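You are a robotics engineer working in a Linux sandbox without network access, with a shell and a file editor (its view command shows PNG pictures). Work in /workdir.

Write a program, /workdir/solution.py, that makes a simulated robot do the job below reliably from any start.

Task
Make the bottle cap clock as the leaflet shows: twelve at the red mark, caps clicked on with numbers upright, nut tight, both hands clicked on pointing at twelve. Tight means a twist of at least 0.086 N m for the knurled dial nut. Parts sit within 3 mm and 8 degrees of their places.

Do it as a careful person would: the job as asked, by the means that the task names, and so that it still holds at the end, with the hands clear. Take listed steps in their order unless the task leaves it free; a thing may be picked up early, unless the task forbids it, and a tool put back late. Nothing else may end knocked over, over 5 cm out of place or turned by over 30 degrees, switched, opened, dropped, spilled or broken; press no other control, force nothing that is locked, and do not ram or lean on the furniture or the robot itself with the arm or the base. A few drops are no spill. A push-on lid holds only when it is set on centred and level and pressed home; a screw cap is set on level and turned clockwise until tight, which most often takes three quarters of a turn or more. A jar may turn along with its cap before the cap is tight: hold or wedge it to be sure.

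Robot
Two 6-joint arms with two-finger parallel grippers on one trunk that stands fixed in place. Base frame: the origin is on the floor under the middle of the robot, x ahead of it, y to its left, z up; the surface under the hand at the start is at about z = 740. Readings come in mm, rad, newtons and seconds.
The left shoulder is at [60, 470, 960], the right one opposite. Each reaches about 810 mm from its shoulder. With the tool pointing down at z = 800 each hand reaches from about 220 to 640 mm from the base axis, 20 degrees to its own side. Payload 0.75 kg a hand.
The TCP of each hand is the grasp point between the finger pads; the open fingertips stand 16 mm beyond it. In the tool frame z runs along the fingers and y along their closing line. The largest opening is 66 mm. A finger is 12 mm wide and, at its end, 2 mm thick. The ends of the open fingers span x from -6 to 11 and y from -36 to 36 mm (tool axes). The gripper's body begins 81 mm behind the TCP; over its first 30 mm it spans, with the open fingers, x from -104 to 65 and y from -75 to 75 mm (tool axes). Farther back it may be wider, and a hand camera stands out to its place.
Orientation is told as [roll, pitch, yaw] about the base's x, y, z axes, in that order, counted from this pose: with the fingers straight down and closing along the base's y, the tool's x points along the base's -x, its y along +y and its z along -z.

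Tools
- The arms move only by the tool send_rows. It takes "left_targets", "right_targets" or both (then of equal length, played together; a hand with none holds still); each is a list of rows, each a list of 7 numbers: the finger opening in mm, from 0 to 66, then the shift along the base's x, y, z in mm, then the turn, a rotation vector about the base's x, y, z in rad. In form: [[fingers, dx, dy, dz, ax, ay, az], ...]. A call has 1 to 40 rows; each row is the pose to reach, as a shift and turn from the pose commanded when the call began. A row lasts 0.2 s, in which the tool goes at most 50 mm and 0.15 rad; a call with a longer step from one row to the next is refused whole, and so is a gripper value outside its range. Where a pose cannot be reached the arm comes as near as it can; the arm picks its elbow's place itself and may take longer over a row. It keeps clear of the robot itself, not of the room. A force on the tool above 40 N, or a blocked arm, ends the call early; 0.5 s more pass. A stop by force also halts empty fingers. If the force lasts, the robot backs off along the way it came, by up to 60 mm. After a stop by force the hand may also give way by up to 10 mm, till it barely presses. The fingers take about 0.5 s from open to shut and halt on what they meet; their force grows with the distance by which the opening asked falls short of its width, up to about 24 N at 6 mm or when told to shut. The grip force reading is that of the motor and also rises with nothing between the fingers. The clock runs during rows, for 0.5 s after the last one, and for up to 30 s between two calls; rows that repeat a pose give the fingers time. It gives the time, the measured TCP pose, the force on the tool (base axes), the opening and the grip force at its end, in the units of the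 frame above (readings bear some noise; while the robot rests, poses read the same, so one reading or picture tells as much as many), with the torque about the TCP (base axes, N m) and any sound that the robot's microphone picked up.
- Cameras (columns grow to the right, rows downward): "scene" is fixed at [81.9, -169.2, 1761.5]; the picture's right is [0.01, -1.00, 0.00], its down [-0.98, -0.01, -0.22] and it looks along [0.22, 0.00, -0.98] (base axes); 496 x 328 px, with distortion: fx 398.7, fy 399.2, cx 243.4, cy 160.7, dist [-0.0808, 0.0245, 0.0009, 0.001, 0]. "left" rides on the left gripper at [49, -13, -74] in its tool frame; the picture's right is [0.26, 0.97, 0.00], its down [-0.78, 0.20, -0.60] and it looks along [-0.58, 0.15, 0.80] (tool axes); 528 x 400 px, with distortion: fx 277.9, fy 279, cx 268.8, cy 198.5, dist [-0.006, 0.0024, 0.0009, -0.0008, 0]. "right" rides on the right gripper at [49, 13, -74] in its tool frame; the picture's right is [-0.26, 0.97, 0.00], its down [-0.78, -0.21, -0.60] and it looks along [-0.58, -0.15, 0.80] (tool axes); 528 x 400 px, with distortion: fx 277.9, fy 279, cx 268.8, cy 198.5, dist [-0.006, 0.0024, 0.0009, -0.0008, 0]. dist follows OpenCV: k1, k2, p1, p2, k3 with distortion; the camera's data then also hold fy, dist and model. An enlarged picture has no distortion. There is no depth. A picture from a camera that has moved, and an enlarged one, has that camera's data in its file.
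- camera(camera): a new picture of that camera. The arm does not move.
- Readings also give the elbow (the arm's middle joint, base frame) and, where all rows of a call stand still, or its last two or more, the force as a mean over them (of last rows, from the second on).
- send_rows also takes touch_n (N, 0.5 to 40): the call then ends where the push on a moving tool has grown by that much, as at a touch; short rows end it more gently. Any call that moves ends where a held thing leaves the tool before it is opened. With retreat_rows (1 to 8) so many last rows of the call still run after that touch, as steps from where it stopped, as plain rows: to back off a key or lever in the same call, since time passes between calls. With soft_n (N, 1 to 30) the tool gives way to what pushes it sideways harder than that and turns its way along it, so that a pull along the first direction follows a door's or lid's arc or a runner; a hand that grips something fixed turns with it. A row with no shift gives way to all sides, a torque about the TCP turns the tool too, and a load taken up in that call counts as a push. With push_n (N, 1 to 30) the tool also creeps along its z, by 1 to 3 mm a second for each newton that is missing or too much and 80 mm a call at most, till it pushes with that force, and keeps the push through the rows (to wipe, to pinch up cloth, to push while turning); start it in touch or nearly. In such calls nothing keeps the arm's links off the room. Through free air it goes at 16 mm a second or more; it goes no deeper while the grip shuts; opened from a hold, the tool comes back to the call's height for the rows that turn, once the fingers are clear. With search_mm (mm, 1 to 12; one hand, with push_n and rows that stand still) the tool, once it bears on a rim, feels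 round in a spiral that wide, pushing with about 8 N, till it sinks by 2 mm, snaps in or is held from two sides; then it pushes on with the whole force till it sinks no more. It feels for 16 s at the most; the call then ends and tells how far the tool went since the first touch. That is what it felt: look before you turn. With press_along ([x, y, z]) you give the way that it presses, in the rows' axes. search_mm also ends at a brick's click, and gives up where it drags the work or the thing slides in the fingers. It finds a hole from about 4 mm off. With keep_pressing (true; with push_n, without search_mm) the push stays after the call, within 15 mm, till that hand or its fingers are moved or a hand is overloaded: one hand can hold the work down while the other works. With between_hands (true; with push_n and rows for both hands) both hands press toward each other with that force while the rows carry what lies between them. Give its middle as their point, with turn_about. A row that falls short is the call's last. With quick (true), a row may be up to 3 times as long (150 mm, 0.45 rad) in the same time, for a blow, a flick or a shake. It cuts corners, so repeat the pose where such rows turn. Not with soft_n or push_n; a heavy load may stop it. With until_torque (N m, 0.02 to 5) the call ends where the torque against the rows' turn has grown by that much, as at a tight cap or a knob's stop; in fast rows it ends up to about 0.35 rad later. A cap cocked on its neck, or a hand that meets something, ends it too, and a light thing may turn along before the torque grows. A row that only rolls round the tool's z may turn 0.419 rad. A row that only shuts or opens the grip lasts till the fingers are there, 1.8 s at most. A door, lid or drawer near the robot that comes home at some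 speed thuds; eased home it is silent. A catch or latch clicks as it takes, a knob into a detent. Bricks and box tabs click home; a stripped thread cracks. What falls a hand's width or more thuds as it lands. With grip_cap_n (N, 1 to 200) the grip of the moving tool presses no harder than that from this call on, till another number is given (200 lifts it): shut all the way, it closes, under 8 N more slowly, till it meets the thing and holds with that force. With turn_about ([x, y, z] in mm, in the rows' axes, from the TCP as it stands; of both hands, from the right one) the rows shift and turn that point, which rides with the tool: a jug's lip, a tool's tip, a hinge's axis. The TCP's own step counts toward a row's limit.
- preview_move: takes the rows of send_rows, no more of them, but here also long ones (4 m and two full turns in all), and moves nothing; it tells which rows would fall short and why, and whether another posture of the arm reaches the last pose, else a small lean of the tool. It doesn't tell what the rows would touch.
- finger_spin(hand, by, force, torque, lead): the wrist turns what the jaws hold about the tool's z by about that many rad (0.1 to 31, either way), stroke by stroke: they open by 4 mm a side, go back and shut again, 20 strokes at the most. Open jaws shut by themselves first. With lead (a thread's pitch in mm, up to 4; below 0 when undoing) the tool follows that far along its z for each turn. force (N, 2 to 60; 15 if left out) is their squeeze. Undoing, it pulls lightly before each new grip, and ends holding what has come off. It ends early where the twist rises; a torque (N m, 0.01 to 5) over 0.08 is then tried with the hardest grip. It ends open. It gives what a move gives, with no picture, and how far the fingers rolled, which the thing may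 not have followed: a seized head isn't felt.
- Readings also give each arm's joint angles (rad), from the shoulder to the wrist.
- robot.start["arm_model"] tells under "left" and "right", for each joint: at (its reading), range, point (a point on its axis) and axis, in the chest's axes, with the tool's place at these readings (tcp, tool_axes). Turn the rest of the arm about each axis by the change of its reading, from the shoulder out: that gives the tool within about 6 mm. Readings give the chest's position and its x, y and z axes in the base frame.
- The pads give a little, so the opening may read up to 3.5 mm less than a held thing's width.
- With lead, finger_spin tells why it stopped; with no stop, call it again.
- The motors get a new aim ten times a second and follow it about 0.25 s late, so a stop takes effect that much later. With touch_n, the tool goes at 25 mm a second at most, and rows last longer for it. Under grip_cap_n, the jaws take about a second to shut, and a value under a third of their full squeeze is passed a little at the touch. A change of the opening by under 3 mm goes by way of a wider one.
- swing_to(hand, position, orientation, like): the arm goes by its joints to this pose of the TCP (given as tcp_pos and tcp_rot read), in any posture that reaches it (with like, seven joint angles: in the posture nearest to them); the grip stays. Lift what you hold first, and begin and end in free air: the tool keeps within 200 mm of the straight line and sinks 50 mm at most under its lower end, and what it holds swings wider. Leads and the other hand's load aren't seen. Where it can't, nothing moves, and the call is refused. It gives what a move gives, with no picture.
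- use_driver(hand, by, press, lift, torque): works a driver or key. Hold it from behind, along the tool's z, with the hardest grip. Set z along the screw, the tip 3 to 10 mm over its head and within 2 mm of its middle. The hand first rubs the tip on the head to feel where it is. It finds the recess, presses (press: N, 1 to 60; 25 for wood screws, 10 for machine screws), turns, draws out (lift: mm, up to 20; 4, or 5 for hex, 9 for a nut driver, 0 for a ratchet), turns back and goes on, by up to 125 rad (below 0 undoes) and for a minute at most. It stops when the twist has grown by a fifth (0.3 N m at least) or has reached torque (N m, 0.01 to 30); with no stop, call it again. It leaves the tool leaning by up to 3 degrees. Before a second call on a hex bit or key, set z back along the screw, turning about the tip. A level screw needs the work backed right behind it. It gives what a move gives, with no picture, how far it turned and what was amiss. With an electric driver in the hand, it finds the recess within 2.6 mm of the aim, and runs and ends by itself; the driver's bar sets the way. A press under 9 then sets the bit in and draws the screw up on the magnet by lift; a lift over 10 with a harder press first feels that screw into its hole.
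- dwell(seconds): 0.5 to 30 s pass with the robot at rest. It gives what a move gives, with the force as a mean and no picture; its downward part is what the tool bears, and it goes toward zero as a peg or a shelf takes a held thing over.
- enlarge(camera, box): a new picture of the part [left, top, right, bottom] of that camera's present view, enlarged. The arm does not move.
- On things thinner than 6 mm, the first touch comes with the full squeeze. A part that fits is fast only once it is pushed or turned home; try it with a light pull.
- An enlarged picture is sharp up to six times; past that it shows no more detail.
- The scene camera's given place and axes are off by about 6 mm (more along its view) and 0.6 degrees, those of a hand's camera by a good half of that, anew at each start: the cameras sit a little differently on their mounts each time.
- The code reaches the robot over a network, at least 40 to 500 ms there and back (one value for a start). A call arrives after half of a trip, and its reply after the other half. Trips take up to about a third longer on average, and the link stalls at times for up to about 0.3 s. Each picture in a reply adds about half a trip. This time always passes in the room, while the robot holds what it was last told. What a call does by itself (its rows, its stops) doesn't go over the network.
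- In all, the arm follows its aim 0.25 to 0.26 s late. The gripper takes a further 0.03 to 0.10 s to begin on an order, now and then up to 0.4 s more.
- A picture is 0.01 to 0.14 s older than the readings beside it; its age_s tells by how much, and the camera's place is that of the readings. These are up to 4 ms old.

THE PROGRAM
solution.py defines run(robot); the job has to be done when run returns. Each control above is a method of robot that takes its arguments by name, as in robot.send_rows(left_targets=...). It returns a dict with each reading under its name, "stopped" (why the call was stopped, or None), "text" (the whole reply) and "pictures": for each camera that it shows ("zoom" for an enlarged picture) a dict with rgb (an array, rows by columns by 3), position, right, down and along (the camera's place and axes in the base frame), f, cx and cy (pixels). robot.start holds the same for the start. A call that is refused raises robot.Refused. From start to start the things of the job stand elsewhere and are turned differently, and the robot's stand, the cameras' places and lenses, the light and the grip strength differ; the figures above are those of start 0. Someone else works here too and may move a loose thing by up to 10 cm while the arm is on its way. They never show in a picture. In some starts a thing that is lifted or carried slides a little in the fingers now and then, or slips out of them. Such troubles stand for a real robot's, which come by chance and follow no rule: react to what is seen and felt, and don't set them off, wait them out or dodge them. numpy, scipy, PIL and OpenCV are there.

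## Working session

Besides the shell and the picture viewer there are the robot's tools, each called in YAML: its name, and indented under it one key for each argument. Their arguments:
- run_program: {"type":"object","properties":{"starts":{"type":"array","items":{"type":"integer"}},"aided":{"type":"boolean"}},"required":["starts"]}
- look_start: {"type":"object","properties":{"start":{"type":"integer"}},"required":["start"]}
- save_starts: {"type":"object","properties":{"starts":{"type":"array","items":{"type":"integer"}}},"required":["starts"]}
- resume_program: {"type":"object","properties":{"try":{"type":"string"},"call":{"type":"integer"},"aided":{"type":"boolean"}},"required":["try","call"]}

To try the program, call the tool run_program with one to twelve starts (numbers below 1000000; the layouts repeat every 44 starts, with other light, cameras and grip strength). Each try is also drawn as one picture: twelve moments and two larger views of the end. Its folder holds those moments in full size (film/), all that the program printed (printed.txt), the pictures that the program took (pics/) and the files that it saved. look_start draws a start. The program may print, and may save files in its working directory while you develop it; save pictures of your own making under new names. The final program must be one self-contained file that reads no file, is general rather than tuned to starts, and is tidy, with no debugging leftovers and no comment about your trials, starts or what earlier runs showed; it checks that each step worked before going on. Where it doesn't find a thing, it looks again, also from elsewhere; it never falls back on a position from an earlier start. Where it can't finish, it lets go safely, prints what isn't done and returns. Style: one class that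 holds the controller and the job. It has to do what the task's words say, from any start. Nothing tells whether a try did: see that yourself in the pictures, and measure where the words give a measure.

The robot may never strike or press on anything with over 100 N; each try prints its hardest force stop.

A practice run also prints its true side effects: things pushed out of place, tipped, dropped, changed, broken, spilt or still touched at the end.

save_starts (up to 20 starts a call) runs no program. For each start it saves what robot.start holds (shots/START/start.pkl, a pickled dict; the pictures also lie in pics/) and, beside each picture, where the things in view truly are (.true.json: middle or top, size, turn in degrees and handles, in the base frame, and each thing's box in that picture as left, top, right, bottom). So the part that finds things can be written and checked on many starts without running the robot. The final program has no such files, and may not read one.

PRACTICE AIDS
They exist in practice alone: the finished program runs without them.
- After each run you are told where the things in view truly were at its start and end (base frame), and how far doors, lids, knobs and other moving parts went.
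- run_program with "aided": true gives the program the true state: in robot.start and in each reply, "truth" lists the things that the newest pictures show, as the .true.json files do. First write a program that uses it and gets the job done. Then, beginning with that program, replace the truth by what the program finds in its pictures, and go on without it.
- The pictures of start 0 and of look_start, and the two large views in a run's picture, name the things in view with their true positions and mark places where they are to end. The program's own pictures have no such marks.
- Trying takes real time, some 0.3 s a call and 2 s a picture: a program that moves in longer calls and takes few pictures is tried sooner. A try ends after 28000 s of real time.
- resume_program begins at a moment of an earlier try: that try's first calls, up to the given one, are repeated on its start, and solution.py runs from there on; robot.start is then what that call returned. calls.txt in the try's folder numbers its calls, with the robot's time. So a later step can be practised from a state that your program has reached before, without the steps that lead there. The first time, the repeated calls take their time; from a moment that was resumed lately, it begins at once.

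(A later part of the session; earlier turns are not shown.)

```bash
cd /workdir; cat > dev/grips.py <<'E'
import sys,re,glob
for f in sorted(glob.glob(f'runs/{sys.argv[1]}*/trace.txt')):
    print(f); cur=None
    for l in open(f):
        w=l.split()
        if ' plan ' in l or ' hand over ' in l:
            if cur: print(cur)
            cur=w[1]+' '+' '.join(w[2:])
        elif cur and 'at grip' in l: cur+=' |g '+w[4][0]+' '+l[l.index('['):].strip()
        elif cur and ' width' in l: cur+=' w'+w[-1]
        elif cur and ' held ' in l and 'heard' not in l and 'thing' not in l and '|h' not in cur: cur+=' |h'+l[l.index('held')+4:].strip()
        elif cur and 'heard' in l: cur+=' '+re.findall("heard: (\w+)",l)[0]
        elif cur and 'SETBACK' in l and '!' not in cur: cur+=' !'+l[l.index('SETBACK')+8:][:28].strip()
        elif cur and 'result' in l: cur+=' |r'+l[l.index('result')+6:].strip()
    print(cur)
E
python3 dev/grips.py 019 2>/dev/null | sed 's/  */ /g;s/\[ /[/g;s/ \]/]/g;s/plan //' | grep -v "hand [lr]\|washer\|nut" | cut -c1-210
```

```text
runs/019_start10/trace.txt
#98 hand over cap 12 left 0.3 0 |g T [0.19 0.31 -0.49] w4.6 !the fingers did not close we
#109 hand over cap 12 left 0.3 0 !the cap 12 is not where it w
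runs/019_start11/trace.txt
#100 cap 12 right 0.6 58.55 |g F [0.52 0.67 1.46] w0.0 !the fingers did not close we
#125 cap 12 right 0.6 58.45 |g T [0.43 -0.29 -0.54] w30.0 |h30.0 True [0.31 -0.96 0.2] [0.34 -1.1 -0.06] snap |r[-0.13 -0.12 0.58] [-0.01 -0.39 -0.07] True
#171 cap 1 right 0.0 33.94 |g T [0.48 0.34 0.47] w30.5 |h30.2 True [-0.68 0.17 0.12] [-0.66 1.18 0.03] snap |r[-0.1 0.32 0.07] [-0.55 0.78 -0.57] True
#200 cap 2 right 0.5 53.35 |g T [0.27 -0.64 -0.3] w31.3 |h31.3 True [0.17 -1. 0.35] [0.06 -2.32 -0.33] |r[-0.45 0.13 1.72] [-0.18 -0.06 -0.88] False snap |r[-0.16 0.71 -0.08] [0.97 0.42 -1.23] True
#258 cap 3 right 0.0 21.72 |g T [-0. -0.28 -0.1] w30.5 |h30.5 True [-0.57 -0.09 0.47] [-0.98 -0.55 0.09] |r[0.07 0.68 0.98] [0.31 -0.34 0.07] False snap |r[0.19 1.01 -0.52] [-0.11 -0.66 0.16] True
#303 cap 4 right 0.3 23.02 |g T [0.11 0.17 0.04] w31.3 |h31.3 True [-0.18 0.65 0.11] [-0.09 -0.21 0.02] |r[0.39 0.34 1.27] [-0.82 0.09 0.06] False snap |r[0.2 0.64 0.21] [-2.1 -0.43 -0.59] True !no arm can carr
runs/019_start16/trace.txt
#102 cap 12 left 0.5 -104.95 |g T [-0.4 -0.03 -0.5] w0.0 !the fingers did not close we
#115 cap 12 left 0.5 -105.37 |g T [-0.51 0.21 -0.3] w28.9 !the fingers did not close we
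#125 cap 12 left 0.5 -100.07 |g T [0.48 0.06 0.4] w30.0 |h30.0 True [0.75 -0.44 0.85] [-0.69 -2.55 -0.58] snap |r[-0.34 0.23 0.86] [-0.18 0.55 0.35] True
#153 cap 1 right 0.0 35.05 |g T [-0.04 -0.01 0.27] w30.5 |h30.5 True [-0.63 -0.14 0.58] [0.52 1.31 -0.02] |r[0.05 0.17 -0.89] [-0.62 0.15 -0.47] False snap |r[-0.07 0.36 -0.41] [-0.8 0.43 -0.55] True
#209 cap 2 left 0.5 -95.0 |g T [-0.21 0.33 0.15] w29.7 !stopped in row 4 (left hand)
#230 cap 2 left 0.5 -116.89 |g T [0.33 -0.45 0.06] !stopped in row 3 (left hand)
#251 cap 2 left 0.5 -117.36 !the cap 2 is not where it wa
#263 cap 2 left 0.5 -119.06 !the cap 2 is not where it wa
#489 cap 2 left 0.5 -117.01 !the cap 2 is not where it wa
runs/019_start20/trace.txt
#128 hand over cap 12 left 0.4 0 |g T [-0.38 -0.15 -0.31] w31.1
#156 cap 12 right 0.0 35.34 |g T [-0. 0.59 -0.39] w31.3 |h31.3 True [-0.14 -0.69 1.48] [0.52 -2.93 -0.14] |r[-1.44 -0.02 1.69] [0.08 -1.6 2.77] False snap |r[-0.92 -0.06 0.59] [1.01 -1.31 2.98] True
#196 cap 1 right 0.0 34.62 |g T [-0.26 0.11 -0.41] w30.4 |h30.4 True [-0.26 -0.12 0.] [-0.8 1.1 0.01] snap |r[-0.15 0.23 0.29] [-0.76 0.81 -0.07] True
#222 hand over cap 2 left 0.4 0 |g T [-0.03 -0.16 -0.33] w31.1 !stopped in row 7 (left hand)
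#246 cap 2 left 0.15 -72.76 |g F [0.09 -1.19 1.18] w30.2 |h30.2 True [0.21 0.9 1.45] [-0.65 -0.82 -0.02] |r[-0.24 0.66 1.78] [-0.31 0.23 0.38] False snap |r[-0.35 0.15 0.15] [0.1 -0.76 0.22] True
#312 cap 3 right 0.0 52.53 |g T [0.42 -0.12 -0.75] w30.4 |h30.4 True [0.39 -0.64 -0.26] [-0.28 -0.18 0.01] snap |r[-0.04 0.28 0.34] [-0.18 -0.56 -0.47] True !no arm can carry the cap 4 t
runs/019_start32/trace.txt
#117 hand over cap 12 left 0.4 0 |g T [-0.1 0.2 -0.72] w30.0
#136 cap 12 right 0.5 44.08 |g T [-0.21 0.53 0.07] w30.0 |h30.0 True [-0.72 0.05 1.31] [0.82 0.97 0.32] snap |r[-0.68 -0.18 0.8] [0.41 0.18 -0.62] True
#167 cap 1 right 0.5 64.77 |g T [-0.31 0.2 0.28] w30.0 |h30.0 True [-0.51 0.41 1.18] [-0.42 0.71 0.5] snap |r[-0.88 -0.01 1.1] [-0.21 0.89 -0.56] True
#215 hand over cap 2 left 0.4 0 |g T [-0.19 -0. -0.64] w30.4
#244 cap 2 right 0.3 29.83 |g T [-0.1 0.53 -0.55] w31.2 |h31.2 True [-0.37 0.17 0.58] [0.81 0.88 -0.13] snap |r[-0.39 0.56 0.32] [0.01 0.5 -0.] True
#275 cap 3 right 0.0 -37.36 |g T [0.51 0.19 0.3] w30.4 |h30.4 True [0.54 -0.35 0.11] [1.95 -1.91 0.06] snap |r[-0.08 0.1 0.19] [0.88 -1.03 -0.28] True
#310 cap 4 left 0.5 -5.2 |g T [0.05 -0.52 -0.68] w31.2 |h31.2 True [-0.1 -0.29 0.21] [-2.13 0.25 -0.04] snap |r[0.21 0.1 0.29] [-0.29 -0.01 0.02] True
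#340 cap 5 left 0.4 -60.11 |g T [0.19 -0.43 -0.75] w30.0 |h30.0 True [0.11 0.33 0.18] [-1.26 1.21 0.23] |r[-0.05 0.35 1.85] [0.11 -0.11 -0.68] False snap |r[0.48 0.28 -0.36] [-0.41 -0.64 -0.66] True
#389 cap 6 right 0.3 29.63 |g T [0.14 -0.51 -0.81] w31.2 |h31.2 True [0.63 -0.46 0.65] [-1.45 0.04 0.48] |r[-0.35 0.04 1.72] [0.05 0.07 6.19] False snap |r[0.43 -0.14 0.13] [0.54 -1.08 5.03] True
#436 cap 7 left 0.0 -30.21 |g T [-0.34 -0.22 -0.17] w31.2 |h31.2 True [-0.13 -0.26 0.39] [-1.15 -0.48 0.06] snap |r[0.67 -0.12 -0.34] [0.13 0.01 -0.18] True
#464 cap 8 right 0.5 71.54 |g T [0.06 0.01 -0.45] !stopped in row 2 (right hand
#483 cap 8 right 0.5 71.96 |g T [0.07 -0.31 -0.51] w30.0 |h30.0 True [-0.15 -0.53 -0.08] [0.54 -0.55 9.63] |r[0.13 0.34 1.66] [-0.19 0.16 26.52] False
#525 cap 8 left 0.0 -17.37 |g F [-0.67 0.24 -0.48] w30.4 |h30.4 True [-0.36 0.49 0.4] [0.58 0.06 -0.02] |r[0.1 -0.26 1.73] [0.67 -0.29 0.12] False snap |r[0.15 0.09 0.41] [0.29 -0.23 -0.29] True
#584 cap 9 left 0.15 -55.16 |g T [-0.67 0.02 -0.88] w31.2 |h31.2 True [0.63 -0.58 0.94] [-2.31 1.09 0.4] |r[-0.17 0.2 1.99] [0.25 0.15 0.22] False snap |r[0.03 0.1 0.54] [0.25 -0.12 1.01] True
#630 hand over cap 10 right 0.3 0 |g T [0.38 -0.22 0.06] w0.0 !the fingers did not close we
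#650 hand over cap 10 right 0.3 0 |g T [0.25 -0.49 -0.76] w31.2
#666 cap 10 left 0.3 -44.2 |g T [-0.16 -0.65 -0.58] w30.4 |h30.4 True [-0.49 -0.22 1.01] [0.82 -0.38 0.02] |r[-0.29 -0.05 1.96] [0.13 0.39 -0.06] False snap |r[-0.16 0.04 0.48] [-0.02 0.34 0.34] True
#702 hand over cap 11 right 0.15 0 |g T [-0.53 -0.16 -0.33] w30.0
#723 cap 11 left 0.5 -44.18 |g T [-0.5 0.18 -0.43] w30.0 |h30.0 True [-0.3 0.19 0.58] [0.41 -0.53 -0.24] |r[-0.16 0.03 0.2] [-0.05 0.15 0.1] False snap |r[-0.29 0.14 0.58] [0. 0.31 -0.] True
runs/019_start4/trace.txt
#91 cap 12 left 0.0 -58.97 |g T [0.12 0.02 -0.03] w30.5 |h30.5 True [-0.79 0.14 0.82] [2.05 -0.07 -0.03] |r[-0.38 0.06 0.34] [0.13 -0.99 0.07] False snap |r[-0.12 0.16 1.1] [-0.63 -0.8 0.08] True
#142 cap 1 right 0.5 -8.6 |g T [0.64 0.13 -0.46] w31.1 |h31.1 True [0.12 0.55 1.17] [0.28 -1.71 -0.26] |r[-0.06 0.14 1.88] [0.25 0.52 -0.49] False snap |r[-0.08 -0.09 0.19] [0.3 -0.22 -0.56] True
#194 cap 2 left 0.3 -123.92 |g T [0.07 0.2 -0.58] w31.1 |h31.1 True [-0.27 0.14 0.91] [0.7 -2.48 -0.44] |r[-0.53 -0.26 2.03] [1.21 -0.15 0.29] False snap |r[0. 0.52 1.14] [1.36 -0.63 0.64] True
#238 cap 3 right 0.4 -20.76 |g T [0.32 0.57 -0.65] w31.1 |h31.1 True [0.43 0.61 1.14] [1.52 -0.82 -0.67] |r[0.13 0.08 1.77] [0.36 0.02 -0.96] False snap |r[0.04 0.07 0.37] [0.53 -0.21 -1.13] True
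#286 hand over cap 4 left 0.15 0 |g T [0.02 0.04 -0.08] w31.1
#307 cap 4 right 0.15 24.04 |g F [1.1 1.26 0.89] w31.1 |h31.1 True [0.67 0.58 1.06] [-0.77 -0.24 -0.3] |r[0.12 -0.03 0.69] [-0.49 -0.57 5.02] False snap |r[0.41 -0.32 -1.05] [-0.6 -0.55 5.] True
#358 hand over cap 5 left 0.15 0 |g T [0.17 -0.51 0.35] w31.1
#383 cap 5 right 0.0 23.49 |g T [0.15 0.62 0.5] w31.1 |h31.1 True [0.32 0.55 0.83] [0.31 -0.76 0.07] |r[0.45 0.21 0.5] [1.06 -1.23 3.5] False snap |r[0.33 -0.05 -1.35] [0.78 -1.48 1.82] True
#434 cap 6 right 0.0 -88.75 |g F [0.36 0.42 -1.17] w31.1 |h31.1 True [0.01 -1.59 0.55] [2.14 0.69 -0.31] |r[0.71 -0.13 1.92] [0.6 -1.52 -1.62] False snap |r[0.81 -0.34 -0.59] [0.37 -1.02 -1.7] True
#497 cap 7 left 0.3 1.18 |g T [0.65 -0.24 -0.72] w31.1 |h31.1 True [0.12 -0.22 0.13] [-0.52 -1.15 -0.19] |r[0.15 0.07 1.86] [0.4 -0.5 0.03] False snap |r[0.28 -0.46 0.06] [1.61 -0.36 0.14] True
#545 cap 8 right 0.0 28.18 |g T [0.29 -0.51 0.34] w30.5 |h30.5 True [-0.06 -0.26 0.3] [-1.1 -0.23 -0.06] |r[0.18 0.09 1.04] [0.19 0.08 0.16] False snap |r[0.28 -0.88 -0.46] [1.1 -1.21 0.36] True
#595 cap 9 left 0.0 -53.83 |g T [0.46 0.15 -0.] w31.1 |h31.1 True [-0.28 0.52 0.27] [2.12 -0.42 0.28] |r[0.26 0.03 0.04] [0.31 -0.66 -0.21] False snap |r[0.02 -0.34 0.37] [0.74 -1.24 0.02] True
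#643 cap 10 right 0.15 26.25 |g T [0.1 0.31 -0.25] w30.2 |h30.2 True [0.12 0.36 0.91] [2.25 0.34 -0.1] |r[-0.33 -0.3 1.48] [0.08 0.58 -0.13] False snap |r[0.05 -0.1 0.64] [0.2 -0.8 -0.07] True
#697 cap 11 right 0.3 -21.66 |g T [0.63 0.03 -0.52] w30.2 |h30.2 True [0.21 0.55 0.4] [0.93 0.35 -0.09] |r[-0.01 -0.29 1.54] [0.3 0.25 0.09] False snap |r[-0.02 -0.05 0.52] [0.44 -0.89 0.09] True
```

```bash
cd /workdir && ls && wc -l src/*.py dev/*.py && cat src/10_geom.py src/40_fingers.py src/50_ctl.py
```

```text
dev
mk.sh
mont.py
pics
res.sh
runs
shots
solution.py
src
src_old1
start0
v
   152 src/10_geom.py
   295 src/20_vision.py
   161 src/30_parts.py
    53 src/40_fingers.py
   327 src/50_ctl.py
   434 src/60_job.py
   153 src/70_steps.py
    26 dev/a1.py
    22 dev/a2.py
    25 dev/a3.py
    34 dev/a4.py
    15 dev/a5.py
    16 dev/a6.py
    21 dev/a7.py
    31 dev/a8.py
     7 dev/b1.py
    14 dev/b10.py
    49 dev/b11.py
    22 dev/b2.py
    12 dev/b3.py
    37 dev/b4.py
    26 dev/b5.py
    28 dev/b6.py
    22 dev/b7.py
    16 dev/b8.py
    13 dev/b9.py
    58 dev/base.py
    49 dev/ctl.py
    46 dev/dbg.py
    30 dev/e1.py
    35 dev/e2.py
    23 dev/e3.py
    62 dev/e4.py
    55 dev/e5.py
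    43 dev/e6.py
    23 dev/e7.py
    27 dev/e8.py
    16 dev/e9.py
     1 dev/full.py
    18 dev/geo.py
    15 dev/grips.py
    17 dev/show.py
    19 dev/t1.py
    28 dev/t2.py
    17 dev/t3.py
    12 dev/t4.py
     9 dev/t5.py
   112 dev/vis.py
  2726 total
"""Assembles the bottle cap clock with two soft arms, guided by the hand cameras.

Lengths are in mm and angles in rad. A pose is a 4x4 matrix. The x axis of the
dial points at twelve, that of a cap to the top of its number and that of a
clock hand to its point; a part's origin is the middle of its top face.
"""
from types import SimpleNamespace

import cv2
import numpy as np
from scipy import ndimage
from scipy.spatial.transform import Rotation

cv2.setNumThreads(1)

UP = np.array([0.0, 0.0, 1.0])
TOOL_DOWN = np.diag([-1.0, 1.0, -1.0])


# ---------------------------------------------------------------- geometry

def turn(vector):
    return cv2.Rodrigues(np.array(vector, float))[0]


def turn_vector(rotation):
    return Rotation.from_matrix(rotation).as_rotvec()


def about_z(angle):
    c, s = np.cos(angle), np.sin(angle)
    return np.array([[c, -s, 0], [s, c, 0], [0, 0, 1]])


def about_y(angle):
    c, s = np.cos(angle), np.sin(angle)
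    return np.array([[c, 0, s], [0, 1, 0], [-s, 0, c]])


def pose(position=(0, 0, 0), rotation=np.eye(3)):
    matrix = np.eye(4)
    matrix[:3, :3], matrix[:3, 3] = rotation, position
    return matrix


def nudge(six):
    """The pose made of a shift and a rotation vector."""
    return pose(six[:3], turn(six[3:6]))


def invert(matrix):
    return pose(-matrix[:3, :3].T @ matrix[:3, 3], matrix[:3, :3].T)


def apply(matrix, points):
    return np.asarray(points, float) @ matrix[:3, :3].T + matrix[:3, 3]


def raised(matrix, height):
    return pose(UP * height) @ matrix


def yaw_of(matrix):
    return np.arctan2(matrix[1, 0] - matrix[0, 1], matrix[0, 0] + matrix[1, 1])


def lean_of(matrix):
    return np.arccos(np.clip(matrix[2, 2], -1, 1))


def wrap(angle):
    return (angle + np.pi) % (2 * np.pi) - np.pi


def size(vector):
    return float(np.linalg.norm(vector))


def tool_pose(place, heading, lean, point):
    """The tool pose that has its `point` at `place`, the fingers leaning toward `heading`."""
    rotation = about_z(heading) @ about_y(-lean) @ TOOL_DOWN
    return pose(np.asarray(place, float) - rotation @ point, rotation)


def slopes(function, x, step):
    """A function's value and its derivatives by forward differences."""
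    value = function(x)
    steps = np.eye(len(x)) * step
    return value, np.stack([(function(x + s) - value) / s.sum() for s in steps], 1)


# -------------------------------------------------------------- kinematics

TURNING_JOINTS = [0, 1, 3, 4, 5, 6]


def make_arm(name, model, chest):
    """Link lengths and joint senses of one arm, from the robot's own model."""
    at, points, axes, limits = (np.array(model[key])[TURNING_JOINTS]
                                for key in ("at", "point", "axis", "range"))
    upper, fore, hand = points[2] - points[1], points[4] - points[2], model["tcp"] - points[4]
    signs = np.sign([axes[0, 2], 1, 1, axes[3] @ fore, 1, axes[5] @ hand])
    return SimpleNamespace(
        name=name, side=np.sign(points[1, 1]), shoulder=points[1] + chest, signs=signs,
        upper=size(upper), fore=size(fore), hand=size(hand),
        crook=np.arctan2(upper @ np.cross(axes[1], UP), upper[2]) - at[1],
        limits=np.sort(limits * signs[:, None], axis=1))


def forward(arm, q):
    """The tool's pose, and each joint's axis and a point on it."""
    base = about_z(q[0])
    fore = base @ about_y(q[1] + q[2])
    rolled = fore @ about_z(q[3])
    tool = rolled @ about_y(q[4]) @ about_z(q[5])
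    elbow = arm.shoulder + base @ about_y(q[1] + arm.crook)[:, 2] * arm.upper
    wrist = elbow + fore[:, 2] * arm.fore
    axes = np.array([UP, base[:, 1], base[:, 1], fore[:, 2], rolled[:, 1], tool[:, 2]])
    pivots = np.array([arm.shoulder, arm.shoulder, elbow, wrist, wrist, wrist])
    return pose(wrist + tool[:, 2] * arm.hand, tool), axes, pivots


def backward(arm, tool):
    """The joint angles for a tool pose with the elbow up, or None if it is too far."""
    wrist = tool[:3, 3] - tool[:3, 2] * arm.hand - arm.shoulder
    bend = (wrist @ wrist - arm.upper ** 2 - arm.fore ** 2) / (2 * arm.upper * arm.fore)
    if abs(bend) >= 1:
        return None
    bend = np.arccos(bend)
    base = np.arctan2(wrist[1], wrist[0])
    upper = (np.arctan2(size(wrist[:2]), wrist[2])
             - np.arctan2(arm.fore * np.sin(bend), arm.upper + arm.fore * np.cos(bend)))
    w = (about_z(base) @ about_y(upper + bend)).T @ tool[:3, :3]
    return np.array([base, upper - arm.crook, bend + arm.crook, np.arctan2(w[1, 2], w[0, 2]),
                     np.arccos(np.clip(w[2, 2], -1, 1)), np.arctan2(w[2, 1], -w[2, 0])])


def jacobian(arm, q, point=(0, 0, 0)):
    """How a point of the tool shifts and the tool turns with each joint."""
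    tool, axes, pivots = forward(arm, q)
    return np.vstack([np.cross(axes, apply(tool, point) - pivots).T, axes.T])


def weight_on_joints(arm, q):
    """The share of the arm's own weight that each joint bears, on an arbitrary scale."""
    tool, axes, pivots = forward(arm, q)
    ends = np.array([pivots[1], pivots[2], pivots[4], tool[:3, 3]])
    levers = (ends[1:, None] + ends[:-1, None]) / 2 - pivots
    moments = axes[:, 0] * levers[..., 1] - axes[:, 1] * levers[..., 0]
    return (moments * (np.arange(6) < np.array([[2], [4], [6]]))).sum(0) / 500


# ------------------------------------------------------------- the fingers

TIP_Z = 13.05                    # the fingertips' end, in the tool's frame
TIP_NEAR, TIP_FAR = 8.9, -1.0    # its corners toward the camera and away from it
TOUCH_Z = 14.5                   # where their pads end
TIP = np.array([(TIP_NEAR + TIP_FAR) / 2, 0, TIP_Z])


def finger_edge(opening):
    """The fingertips' silhouette as the hand's own camera sees it, in the tool's frame."""
    points, normals, tangents = [], [], []
    for side in (-1, 1):
        y = side * (opening / 2 - 0.17)
        near, far = np.array([TIP_NEAR, y, TIP_Z]), np.array([TIP_FAR, y, TIP_Z])
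        back = near + [0, side * 1.43, 0]
        for start, run, normal in ((near, far - near, [0, -side, 0]),
                                   (far, np.array([-5.2, side * 1.46, -14]), [0, -side, 0]),
                                   (back, np.array([1.6, side * 10.4, -14]), [1, 0, 1])):
            for share in np.linspace(0.1, 0.9, 10):
                points.append(start + run * share)
                normals.append(normal)
                tangents.append(run / size(run))
    return np.array(points), np.array(normals, float), "dark", np.array(tangents)


def hide_fingers(view, mount, opening):
    """Marks the part of a hand camera's picture that its own gripper covers."""
    for side in (-1, 1):
        corners = [(x, side * (opening / 2 + y), TIP_Z - back)
                   for back, xs, ys in ((-0.7, (-1.8, 9.7), (-0.8, 2.2)), (55, (-20, 17), (2, 43)),
                                        (80, (-60, -20), (4, 100)))
                   for x in xs for y in ys]
        hide(view, apply(invert(mount), corners))


def gripper_points(opening, mount):
    """Points all over the fingers, and round the camera and the gripper's body, in the tool's frame."""
    fingers = [(x, side * (opening / 2 + y), TOUCH_Z - back)
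               for side in (-1, 1) for back in (0, 4, 8, 13, 19, 27, 36, 48)
               for x in np.linspace(TIP_FAR - 0.37 * back, TIP_NEAR + 0.12 * back, 4)
               for y in np.linspace(0, 2 + 0.74 * back, 3)]
    across = np.linspace(-25, 25, 9)
    camera = apply(mount, [(x, y, z) for x in across for y in across if 25 in (abs(x), abs(y)) for z in (3, -25)])
    body = [(x, y, -81) for x in (-104, 65) for y in np.linspace(-75, 75, 21)]
    return np.vstack([fingers, camera, body])


def grip_for(depth, heading, lean):
    """The tool's pose in a part's frame, with the fingertips' lowest corner so deep under its top."""
    touch = np.array([TIP[0] + 3.5 * np.clip(lean / 0.3, -1, 1), 0, TOUCH_Z])
    return tool_pose(-UP * (depth - 1.5 * abs(np.sin(lean))), heading, lean, touch)


# ------------------------------------------------------- controller and job

FACE_Z = 775.0                                           # the dial's face, until it is measured
STIFFNESS = np.array([240, 240, 240, 70, 80, 40]) * 1e3  # N mm per rad
SAG = 2500 / STIFFNESS                                   # rad per unit of weight_on_joints
DEAD_BAND = np.array([5, 10, 6, 3.5, 3, 4.5]) * 1e-3     # friction, as an angle of the command
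ROW_SHIFT, ROW_TURN = 45.0, 0.14
CLEAR = 40                                               # height over the face for moving about
VIEW_POINT = np.array([-14.0, 0, 105])                   # well in sight, in the tool's frame

EASY_REACH, UPRIGHT_REACH = 645, 570                     # from a shoulder, leaning a little or not at all
DIAL_LEEWAY = 75                                         # how far the dial may be drawn from its place
POST_TOP = -12.5                                         # the top of a waiting part, from the face
PRESS_OPENING = 9                                        # fingertips this far apart clear the pin
NUT_POINT = np.array([3, 0, TOUCH_Z])                    # the nut's axis between the fingertips
STROKE = 2.6                                             # the wrist rolls this far to either side
TIGHT, NUT_TWIST = 0.086, 0.125                          # N m: what is asked for, and what is aimed at
NUT_RISE = 0.24                                          # N m more for each rad past its seat
LIKENESS = {"cap": 0.6, "washer": 0.58, "nut": 0.58, "hand": 0.45}  # a match worth a closer look

# The estimate holds 18 errors an arm (joint zeros, sag under weight, camera mount) and the dial.
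ARM_ERRORS = np.array([0.035] * 6 + [0.001, 0.01, 0.02, 0.02, 0.02, 0.001] + [4] * 3 + [0.006] * 3)
DIAL, DIAL_PLACE = slice(36, 40), [36, 37, 39]


class Setback(Exception):
    """A step did not work out; it may be tried again after a new look."""


class ClockBuilder:
    def __init__(self, robot):
        self.robot = robot
        start = robot.start
        self.arms = [make_arm(name, start["arm_model"][name], np.array(start["chest position"]))
                     for name in ("left", "right")]
        self.estimate = np.zeros(40)
        self.covariance = np.diag(np.r_[ARM_ERRORS, ARM_ERRORS, 100, 100, 3, 1] ** 2)
        self.clicked = False
        self.take_readings(start)
        for index, arm in enumerate(self.arms):
            arm.errors = slice(18 * index, 18 * index + 18)
            arm.lens = make_view(start["pictures"][arm.name])
            arm.command = forward(arm, arm.q)[0]
            arm.nominal_mount = invert(arm.command) @ arm.lens.pose
            arm.bias, arm.band = np.zeros(6), DEAD_BAND.copy()
            arm.opening, arm.in_step, arm.parked, arm.calibrated, arm.sights = 66.0, False, False, False, []
            arm.part = arm.held = arm.taken_from = None
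        self.parts = make_parts()
        self.pin = new_part("dial's pin", "pin", 1.7, 6, 5, 21.5 * UP, (0, 0, 0))
        self.dial_known, self.dial_home, self.nearest_x, self.last_seen = False, None, None, None

    # ---- readings and the arms' true poses

    def take_readings(self, reply):
        """Sharpens the noisy joint angles with the tool's pose, and listens for a part's click."""
        self.reply = reply
        for line in reply.get("text", "").splitlines():
            if line.startswith("heard") and ("snap" in line or "pop" in line):
                self.clicked = line.rfind("snap") > line.rfind("pop")
        for arm in self.arms:
            q = np.array(reply[f"{arm.name}_joint angles"])[TURNING_JOINTS] * arm.signs
            tool = forward(arm, q)[0]
            rotation = Rotation.from_euler("xyz", reply[f"{arm.name}_tcp_rot"]).as_matrix() @ TOOL_DOWN
            weights = np.array([10] * 3 + [1500] * 3)
            error = np.r_[reply[f"{arm.name}_tcp_pos"] - tool[:3, 3], turn_vector(rotation @ tool[:3, :3].T)]
            slope = jacobian(arm, q) * weights[:, None]
            arm.q = q + np.linalg.solve(slope.T @ slope + 1e6 * np.eye(6), slope.T @ (error * weights))
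            arm.width = reply[f"{arm.name}_gripper_width"]
        return reply

    def joint_errors(self, arm, q, estimate=None):
        errors = (self.estimate if estimate is None else estimate)[arm.errors]
        return errors[:6] + errors[6:12] * weight_on_joints(arm, q)

    def tool(self, arm, q=None, estimate=None):
        """Where the tool truly is at these joint readings."""
        q = arm.q if q is None else q
        return forward(arm, q + self.joint_errors(arm, q, estimate))[0]

    def mount(self, arm, estimate=None):
        """The camera's pose in the tool's frame."""
        return arm.nominal_mount @ nudge((self.estimate if estimate is None else estimate)[arm.errors][12:])

    def dial(self, estimate=None):
        x, y, z, yaw = (self.estimate if estimate is None else estimate)[DIAL]
        return pose([x, y, FACE_Z + z], about_z(yaw))

    def joints_for(self, arm, tool):
        """The joint readings at which the tool truly has this pose, or None."""
        q = backward(arm, tool)
        return None if q is None else q - self.joint_errors(arm, q)

    def strain(self, arm, tool):
        """How near a pose is to the arm's limits: 0 is at ease, from 1 on it is not to be used."""
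        q = self.joints_for(arm, tool)
        if q is None:
            return np.inf
        return max(0, (q[1] - 0.95) / 0.17, (0.9 - q[2]) / 0.35, (q[2] - 2.3) / 0.3, (0.55 - q[4]) / 0.3,
                   (q[4] - 1.8) / 0.3, (abs(q[3]) - 0.8) / 0.6, (abs(q[5]) - 2.2) / 0.6)

    def learn(self, misfit, noise):
        """Corrects the estimate so that `misfit`, a function of it, comes to zero."""
        x = self.estimate
        for _ in range(3):
            error, slope = slopes(misfit, x, 1e-5)
            gain = self.covariance @ slope.T @ np.linalg.inv(slope @ self.covariance @ slope.T + noise)
            x = self.estimate - gain @ (error + slope @ (self.estimate - x))
        self.estimate = x
        self.covariance = self.covariance - gain @ slope @ self.covariance

    # ---- moving

    def aim(self, arm, q):
        """The joint command that holds the arm at these readings against its weight."""
        return q + arm.bias - SAG * weight_on_joints(arm, q)

    def load(self, arm, force, point):
        """How far the joint commands must lie beyond a contact to press on it with a force."""
        return jacobian(arm, arm.q, point)[:3].T @ force / STIFFNESS

    def send(self, arm, commands, opening=None, **options):
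        """Plays joint commands, one a row; steps that are too long are split."""
        if opening is not None:
            arm.opening = float(np.clip(opening, 0, 66))
        poses, last = [], arm.command
        for q in commands:
            goal = forward(arm, np.clip(q, arm.limits[:, 0] + 0.005, arm.limits[:, 1] - 0.005))[0]
            step = np.r_[goal[:3, 3] - last[:3, 3], turn_vector(goal[:3, :3] @ last[:3, :3].T)]
            count = int(max(size(step[:3]) / ROW_SHIFT, size(step[3:]) / ROW_TURN)) + 1
            poses += [pose(last[:3, 3] + step[:3] * k / count, turn(step[3:] * k / count) @ last[:3, :3])
                      for k in range(1, count + 1)]
            last = goal
        for first in range(0, len(poses), 40):
            batch = poses[first:first + 40]
            rows = [[arm.opening, *(goal[:3, 3] - arm.command[:3, 3]).tolist(),
                     *turn_vector(goal[:3, :3] @ arm.command[:3, :3].T).tolist()] for goal in batch]
            reply = self.take_readings(self.robot.send_rows(**{f"{arm.name}_targets": rows}, **options))
            arm.command = batch[-1]
            if reply["stopped"] or "out of reach" in reply["text"]:
                self.lose_step(arm)
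                raise Setback(reply["stopped"] or f"the {arm.name} arm fell short")
            if arm.part and not self.holds(arm):
                raise Setback(f"the {arm.part.name} is no longer between the fingers")

    def holds(self, arm):
        return arm.part is not None and arm.width > arm.part.radius

    def lose_step(self, arm):
        """Notes that the robot has changed the arm's command by itself."""
        arm.command, arm.in_step = forward(arm, self.aim(arm, arm.q))[0], False

    def get_in_step(self, arm):
        """Gives the arm an absolute command, so that the shifts of later rows are exact. In free air."""
        arm.bias[:] = 0
        tool = forward(arm, self.aim(arm, arm.q))[0]
        like = np.zeros(7)
        like[TURNING_JOINTS] = arm.q * arm.signs
        angles = Rotation.from_matrix(tool[:3, :3] @ TOOL_DOWN).as_euler("xyz")
        self.take_readings(self.robot.swing_to(hand=arm.name, position=tool[:3, 3].tolist(),
                                               orientation=angles.tolist(), like=like.tolist()))
        arm.command, arm.in_step = tool, True

    def path(self, arm, goals, speed):
        """Joint readings along straight lines through tool poses, one a row, easing in and out."""
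        path = [arm.q]
        for goal in goals:
            first, last = path[-1], self.joints_for(arm, goal)
            if last is None:
                raise Setback(f"the {arm.name} arm cannot reach {goal[:3, 3].round()}")
            start = self.tool(arm, first)[:3, 3]
            count = int(max(size(goal[:3, 3] - start) / (0.2 * speed), np.abs(last - first).max() / 0.1)) + 2
            for share in np.arange(1, count + 1) / count:
                share -= 0.5 * np.sin(2 * np.pi * share) / (2 * np.pi)
                q = first + (last - first) * share
                on_line = self.joints_for(arm, pose(start + (goal[:3, 3] - start) * share, self.tool(arm, q)[:3, :3]))
                path.append(q if on_line is None or np.abs(on_line - q).max() > 0.5 else on_line)
        return np.array(path[1:])

    def follow(self, arm, path, opening=None, free=True):
        """Follows joint readings, leading each joint by its friction; in free air it learns from the miss."""
        start = arm.q
        steps = np.diff(np.vstack([start, path]), axis=0)
        lead = np.clip(steps * len(path) / 0.0015, -1, 1)
        commands = [self.aim(arm, q) + way * arm.band for q, way in zip(path, lead)]
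        self.send(arm, commands + [commands[-1], self.aim(arm, path[-1])], opening)
        if free:
            miss, travel = path[-1] - arm.q, np.abs(path[-1] - start)
            stuck = np.abs(arm.q - start) < 0.0007
            miss = np.clip(miss + stuck * lead[-1] * 0.0015, -0.012, 0.012) * (travel > 0.0012)
            arm.bias += miss * np.where(travel > 0.03, 0.5, 0.3)
            arm.band = np.clip(arm.band + 0.15 * miss * lead[-1], 0.3 * DEAD_BAND, 2.2 * DEAD_BAND)

    def glide(self, arm, *goals, speed=150, opening=None, free=True):
        self.follow(arm, self.path(arm, goals, speed), opening, free)

    def lifted(self, tool):
        """A tool pose raised, if need be, so that the fingertips pass over the clock."""
        return raised(tool, max(0, self.dial()[2, 3] + CLEAR - apply(tool, TIP)[2]))

    def travel(self, arm, goal, opening=None):
        """Goes up, across and down to a tool pose, after the other arm has made room."""
        for other in self.arms:
            if other is not arm and not other.parked:
                self.park(other)
        self.rise(arm)
        arm.parked = False
        over = self.lifted(goal)
        self.glide(arm, *([over, goal] if over[2, 3] > goal[2, 3] + 1 else [goal]), opening=opening)

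    def rise(self, arm):
        tool = self.tool(arm)
        if self.lifted(tool)[2, 3] > tool[2, 3] + 4:
            self.glide(arm, self.lifted(tool), speed=80, free=False)
        if not arm.in_step:
            self.get_in_step(arm)

    def park(self, arm):
        self.rise(arm)
        self.glide(arm, tool_pose([340, 400 * arm.side, 920], 0, 0, TIP))
        arm.parked = True

    def settle(self, arm, goal, point, across, upward, tries=12):
        """Brings a point of the tool within `across` and `upward` of where a tool pose has it.

        The shoulder and elbow move in coarse jerks, so the wrist alone does the last millimetres.
        """
        for attempt in range(tries + 1):
            tool = self.tool(arm)
            shift = apply(goal, point) - apply(tool, point)
            twist = turn_vector(goal[:3, :3] @ tool[:3, :3].T)
            coarse = abs(shift[2]) > upward or size(shift[:2]) > 3 or size(twist[:2]) > 0.025
            if not coarse and size(shift[:2]) < across and abs(twist[2]) < 0.02:
                return True
            if attempt == tries:
                return False
            weights = np.array([1, 1, 1 if coarse else 0.1, 60, 60, 60])
            moving = np.array([coarse] * 3 + [True] * 3)
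            for _ in range(2):
                slope = jacobian(arm, arm.q, point) * weights[:, None] * moving
                step = np.linalg.solve(slope.T @ slope + 400 * np.eye(6), slope.T @ (np.r_[shift, twist] * weights))
                moving &= np.abs(step) > [0.002, 0.001, 0.003, 0.0005, 0.0005, 0.008]
            self.follow(arm, np.array([arm.q + step * moving]))

    def set_fingers(self, arm, opening, **options):
        rows = 2 + int(abs(opening - arm.width) / 30)
        self.send(arm, [self.aim(arm, arm.q)] * rows, opening, **options)

    # ---- looking

    def look(self, arm, points=None, margin=0):
        """A picture of the hand's camera, enlarged to some points and a margin if they are given."""
        if points is None:
            picture = self.robot.camera(camera=arm.name)["pictures"][arm.name]
        else:
            points = apply(invert(self.tool(arm) @ self.mount(arm)), points)
            pixels, shape = project(arm.lens, points), arm.lens.shape
            span = np.ptp(pixels, axis=0) + 2 * margin * arm.lens.focal / max(points[:, 2].min(), 20)
            half = np.clip((span / shape).max(), 1 / 6, 1) * shape / 2
            middle = np.clip((pixels.min(0) + pixels.max(0)) / 2, half, shape - half)
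            box = np.round(np.r_[middle - half, middle + half]).astype(int).tolist()
            picture = self.robot.enlarge(camera=arm.name, box=box)["pictures"]["zoom"]
        view = make_view(picture)
        q = backward(arm, view.pose @ invert(arm.nominal_mount))
        if q is not None and np.abs(q - arm.q).max() < 0.05:
            arm.q = q
        view.q = arm.q
        hide_fingers(view, self.mount(arm), arm.width)
        return view

    def camera(self, arm, view, estimate=None):
        """Where the hand's camera truly was for a picture."""
        return self.tool(arm, view.q, estimate) @ self.mount(arm, estimate)

    def learn_from_fingers(self, arm):
        """Finds where the camera sits on the hand from its own fingertips. Over the bright dial."""
        view = self.look(arm, apply(self.tool(arm), [TIP]), arm.width / 2 + 6)
        view.hidden *= 0
        edge = finger_edge(arm.width)
        fit = fit_outline(view, invert(self.mount(arm)), lambda eye: [edge], [3, 3, 3, 1e-3, 1e-3, 1e-3],
                          (30, 16, 8, 4, 2, 2), TIP)
        if fit.share < 0.6:
            return False
        seen = apply(fit.frame, TIP)
        self.learn(lambda estimate: apply(self.mount(arm, estimate), seen) - TIP, np.eye(3) * 0.25 ** 2)
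        return True

    def dial_misfit(self, arm, view, frame, estimate=None):
        """How far the dial of the estimate lies from a frame fitted in a picture, near the fingertips."""
        pivot = apply(invert(frame) @ invert(self.mount(arm)), TIP)
        gap = invert(frame) @ invert(self.camera(arm, view, estimate)) @ self.dial(estimate)
        return np.r_[apply(gap, pivot) - pivot, turn_vector(gap[:3, :3])]

    def see_dial(self, arm):
        """Fits the dial in a new picture and learns from it. Gives its pose as seen from here, or None."""
        view = self.look(arm)
        if arm.part:
            hide(view, apply(invert(self.mount(arm)) @ arm.held, 1.1 * hull_of(arm.part)))
        bare = [part.hour for part in self.parts if part.hour and not part.done]
        expected = invert(self.camera(arm, view)) @ self.dial()
        pivot = apply(invert(self.dial()) @ self.tool(arm), TIP)
        spread, least = ([4, 4, 0.5, 0.004, 0.004, 0.03], 30) if arm.calibrated else ([5, 5, 5, 0.03, 0.03, 0.03], 60)
        fit = fit_outline(view, expected, dial_outline(bare), spread, (10, 8, 6, 4, 3, 2, 2), pivot)
        if not (self.dial_known and is_dial(fit, least)):
            debug('dial?', fit.counts, view=view, arm=arm, fit=fit)
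            under = invert(self.camera(arm, view)) @ pose([*apply(self.tool(arm), VIEW_POINT)[:2], self.dial()[2, 3]])
            fit = seek_dial(view, under, bare, [3, 3, 10, 0.06, 0.06, 0.01])
            if fit is None:
                return None

        def misfit(estimate):
            return self.dial_misfit(arm, view, fit.frame, estimate)

        if arm.calibrated:
            self.covariance[DIAL_PLACE, DIAL_PLACE] += 0.7 ** 2, 0.7 ** 2, 0.004 ** 2
        noise = np.diag(np.array([0.4] * 3 + [0.002] * 3) ** 2) * max(1, 250 / fit.hits)
        error, slope = slopes(misfit, self.estimate, 1e-5)
        if not self.dial_known or error @ np.linalg.solve(slope @ self.covariance @ slope.T + noise, error) > 25:
            seen = self.camera(arm, view) @ fit.frame
            debug('dial moved', seen[:3, 3] - self.dial()[:3, 3], np.degrees(yaw_of(seen)), fit.counts)
            self.estimate[DIAL_PLACE] = *seen[:2, 3], yaw_of(seen)
            self.covariance[DIAL_PLACE, DIAL_PLACE] += 100 ** 2, 100 ** 2, 1
            self.dial_known = True
        self.learn(misfit, noise)
        if not arm.calibrated:
            arm.sights.append((view, fit.frame))
        return self.camera(arm, view) @ fit.frame
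```

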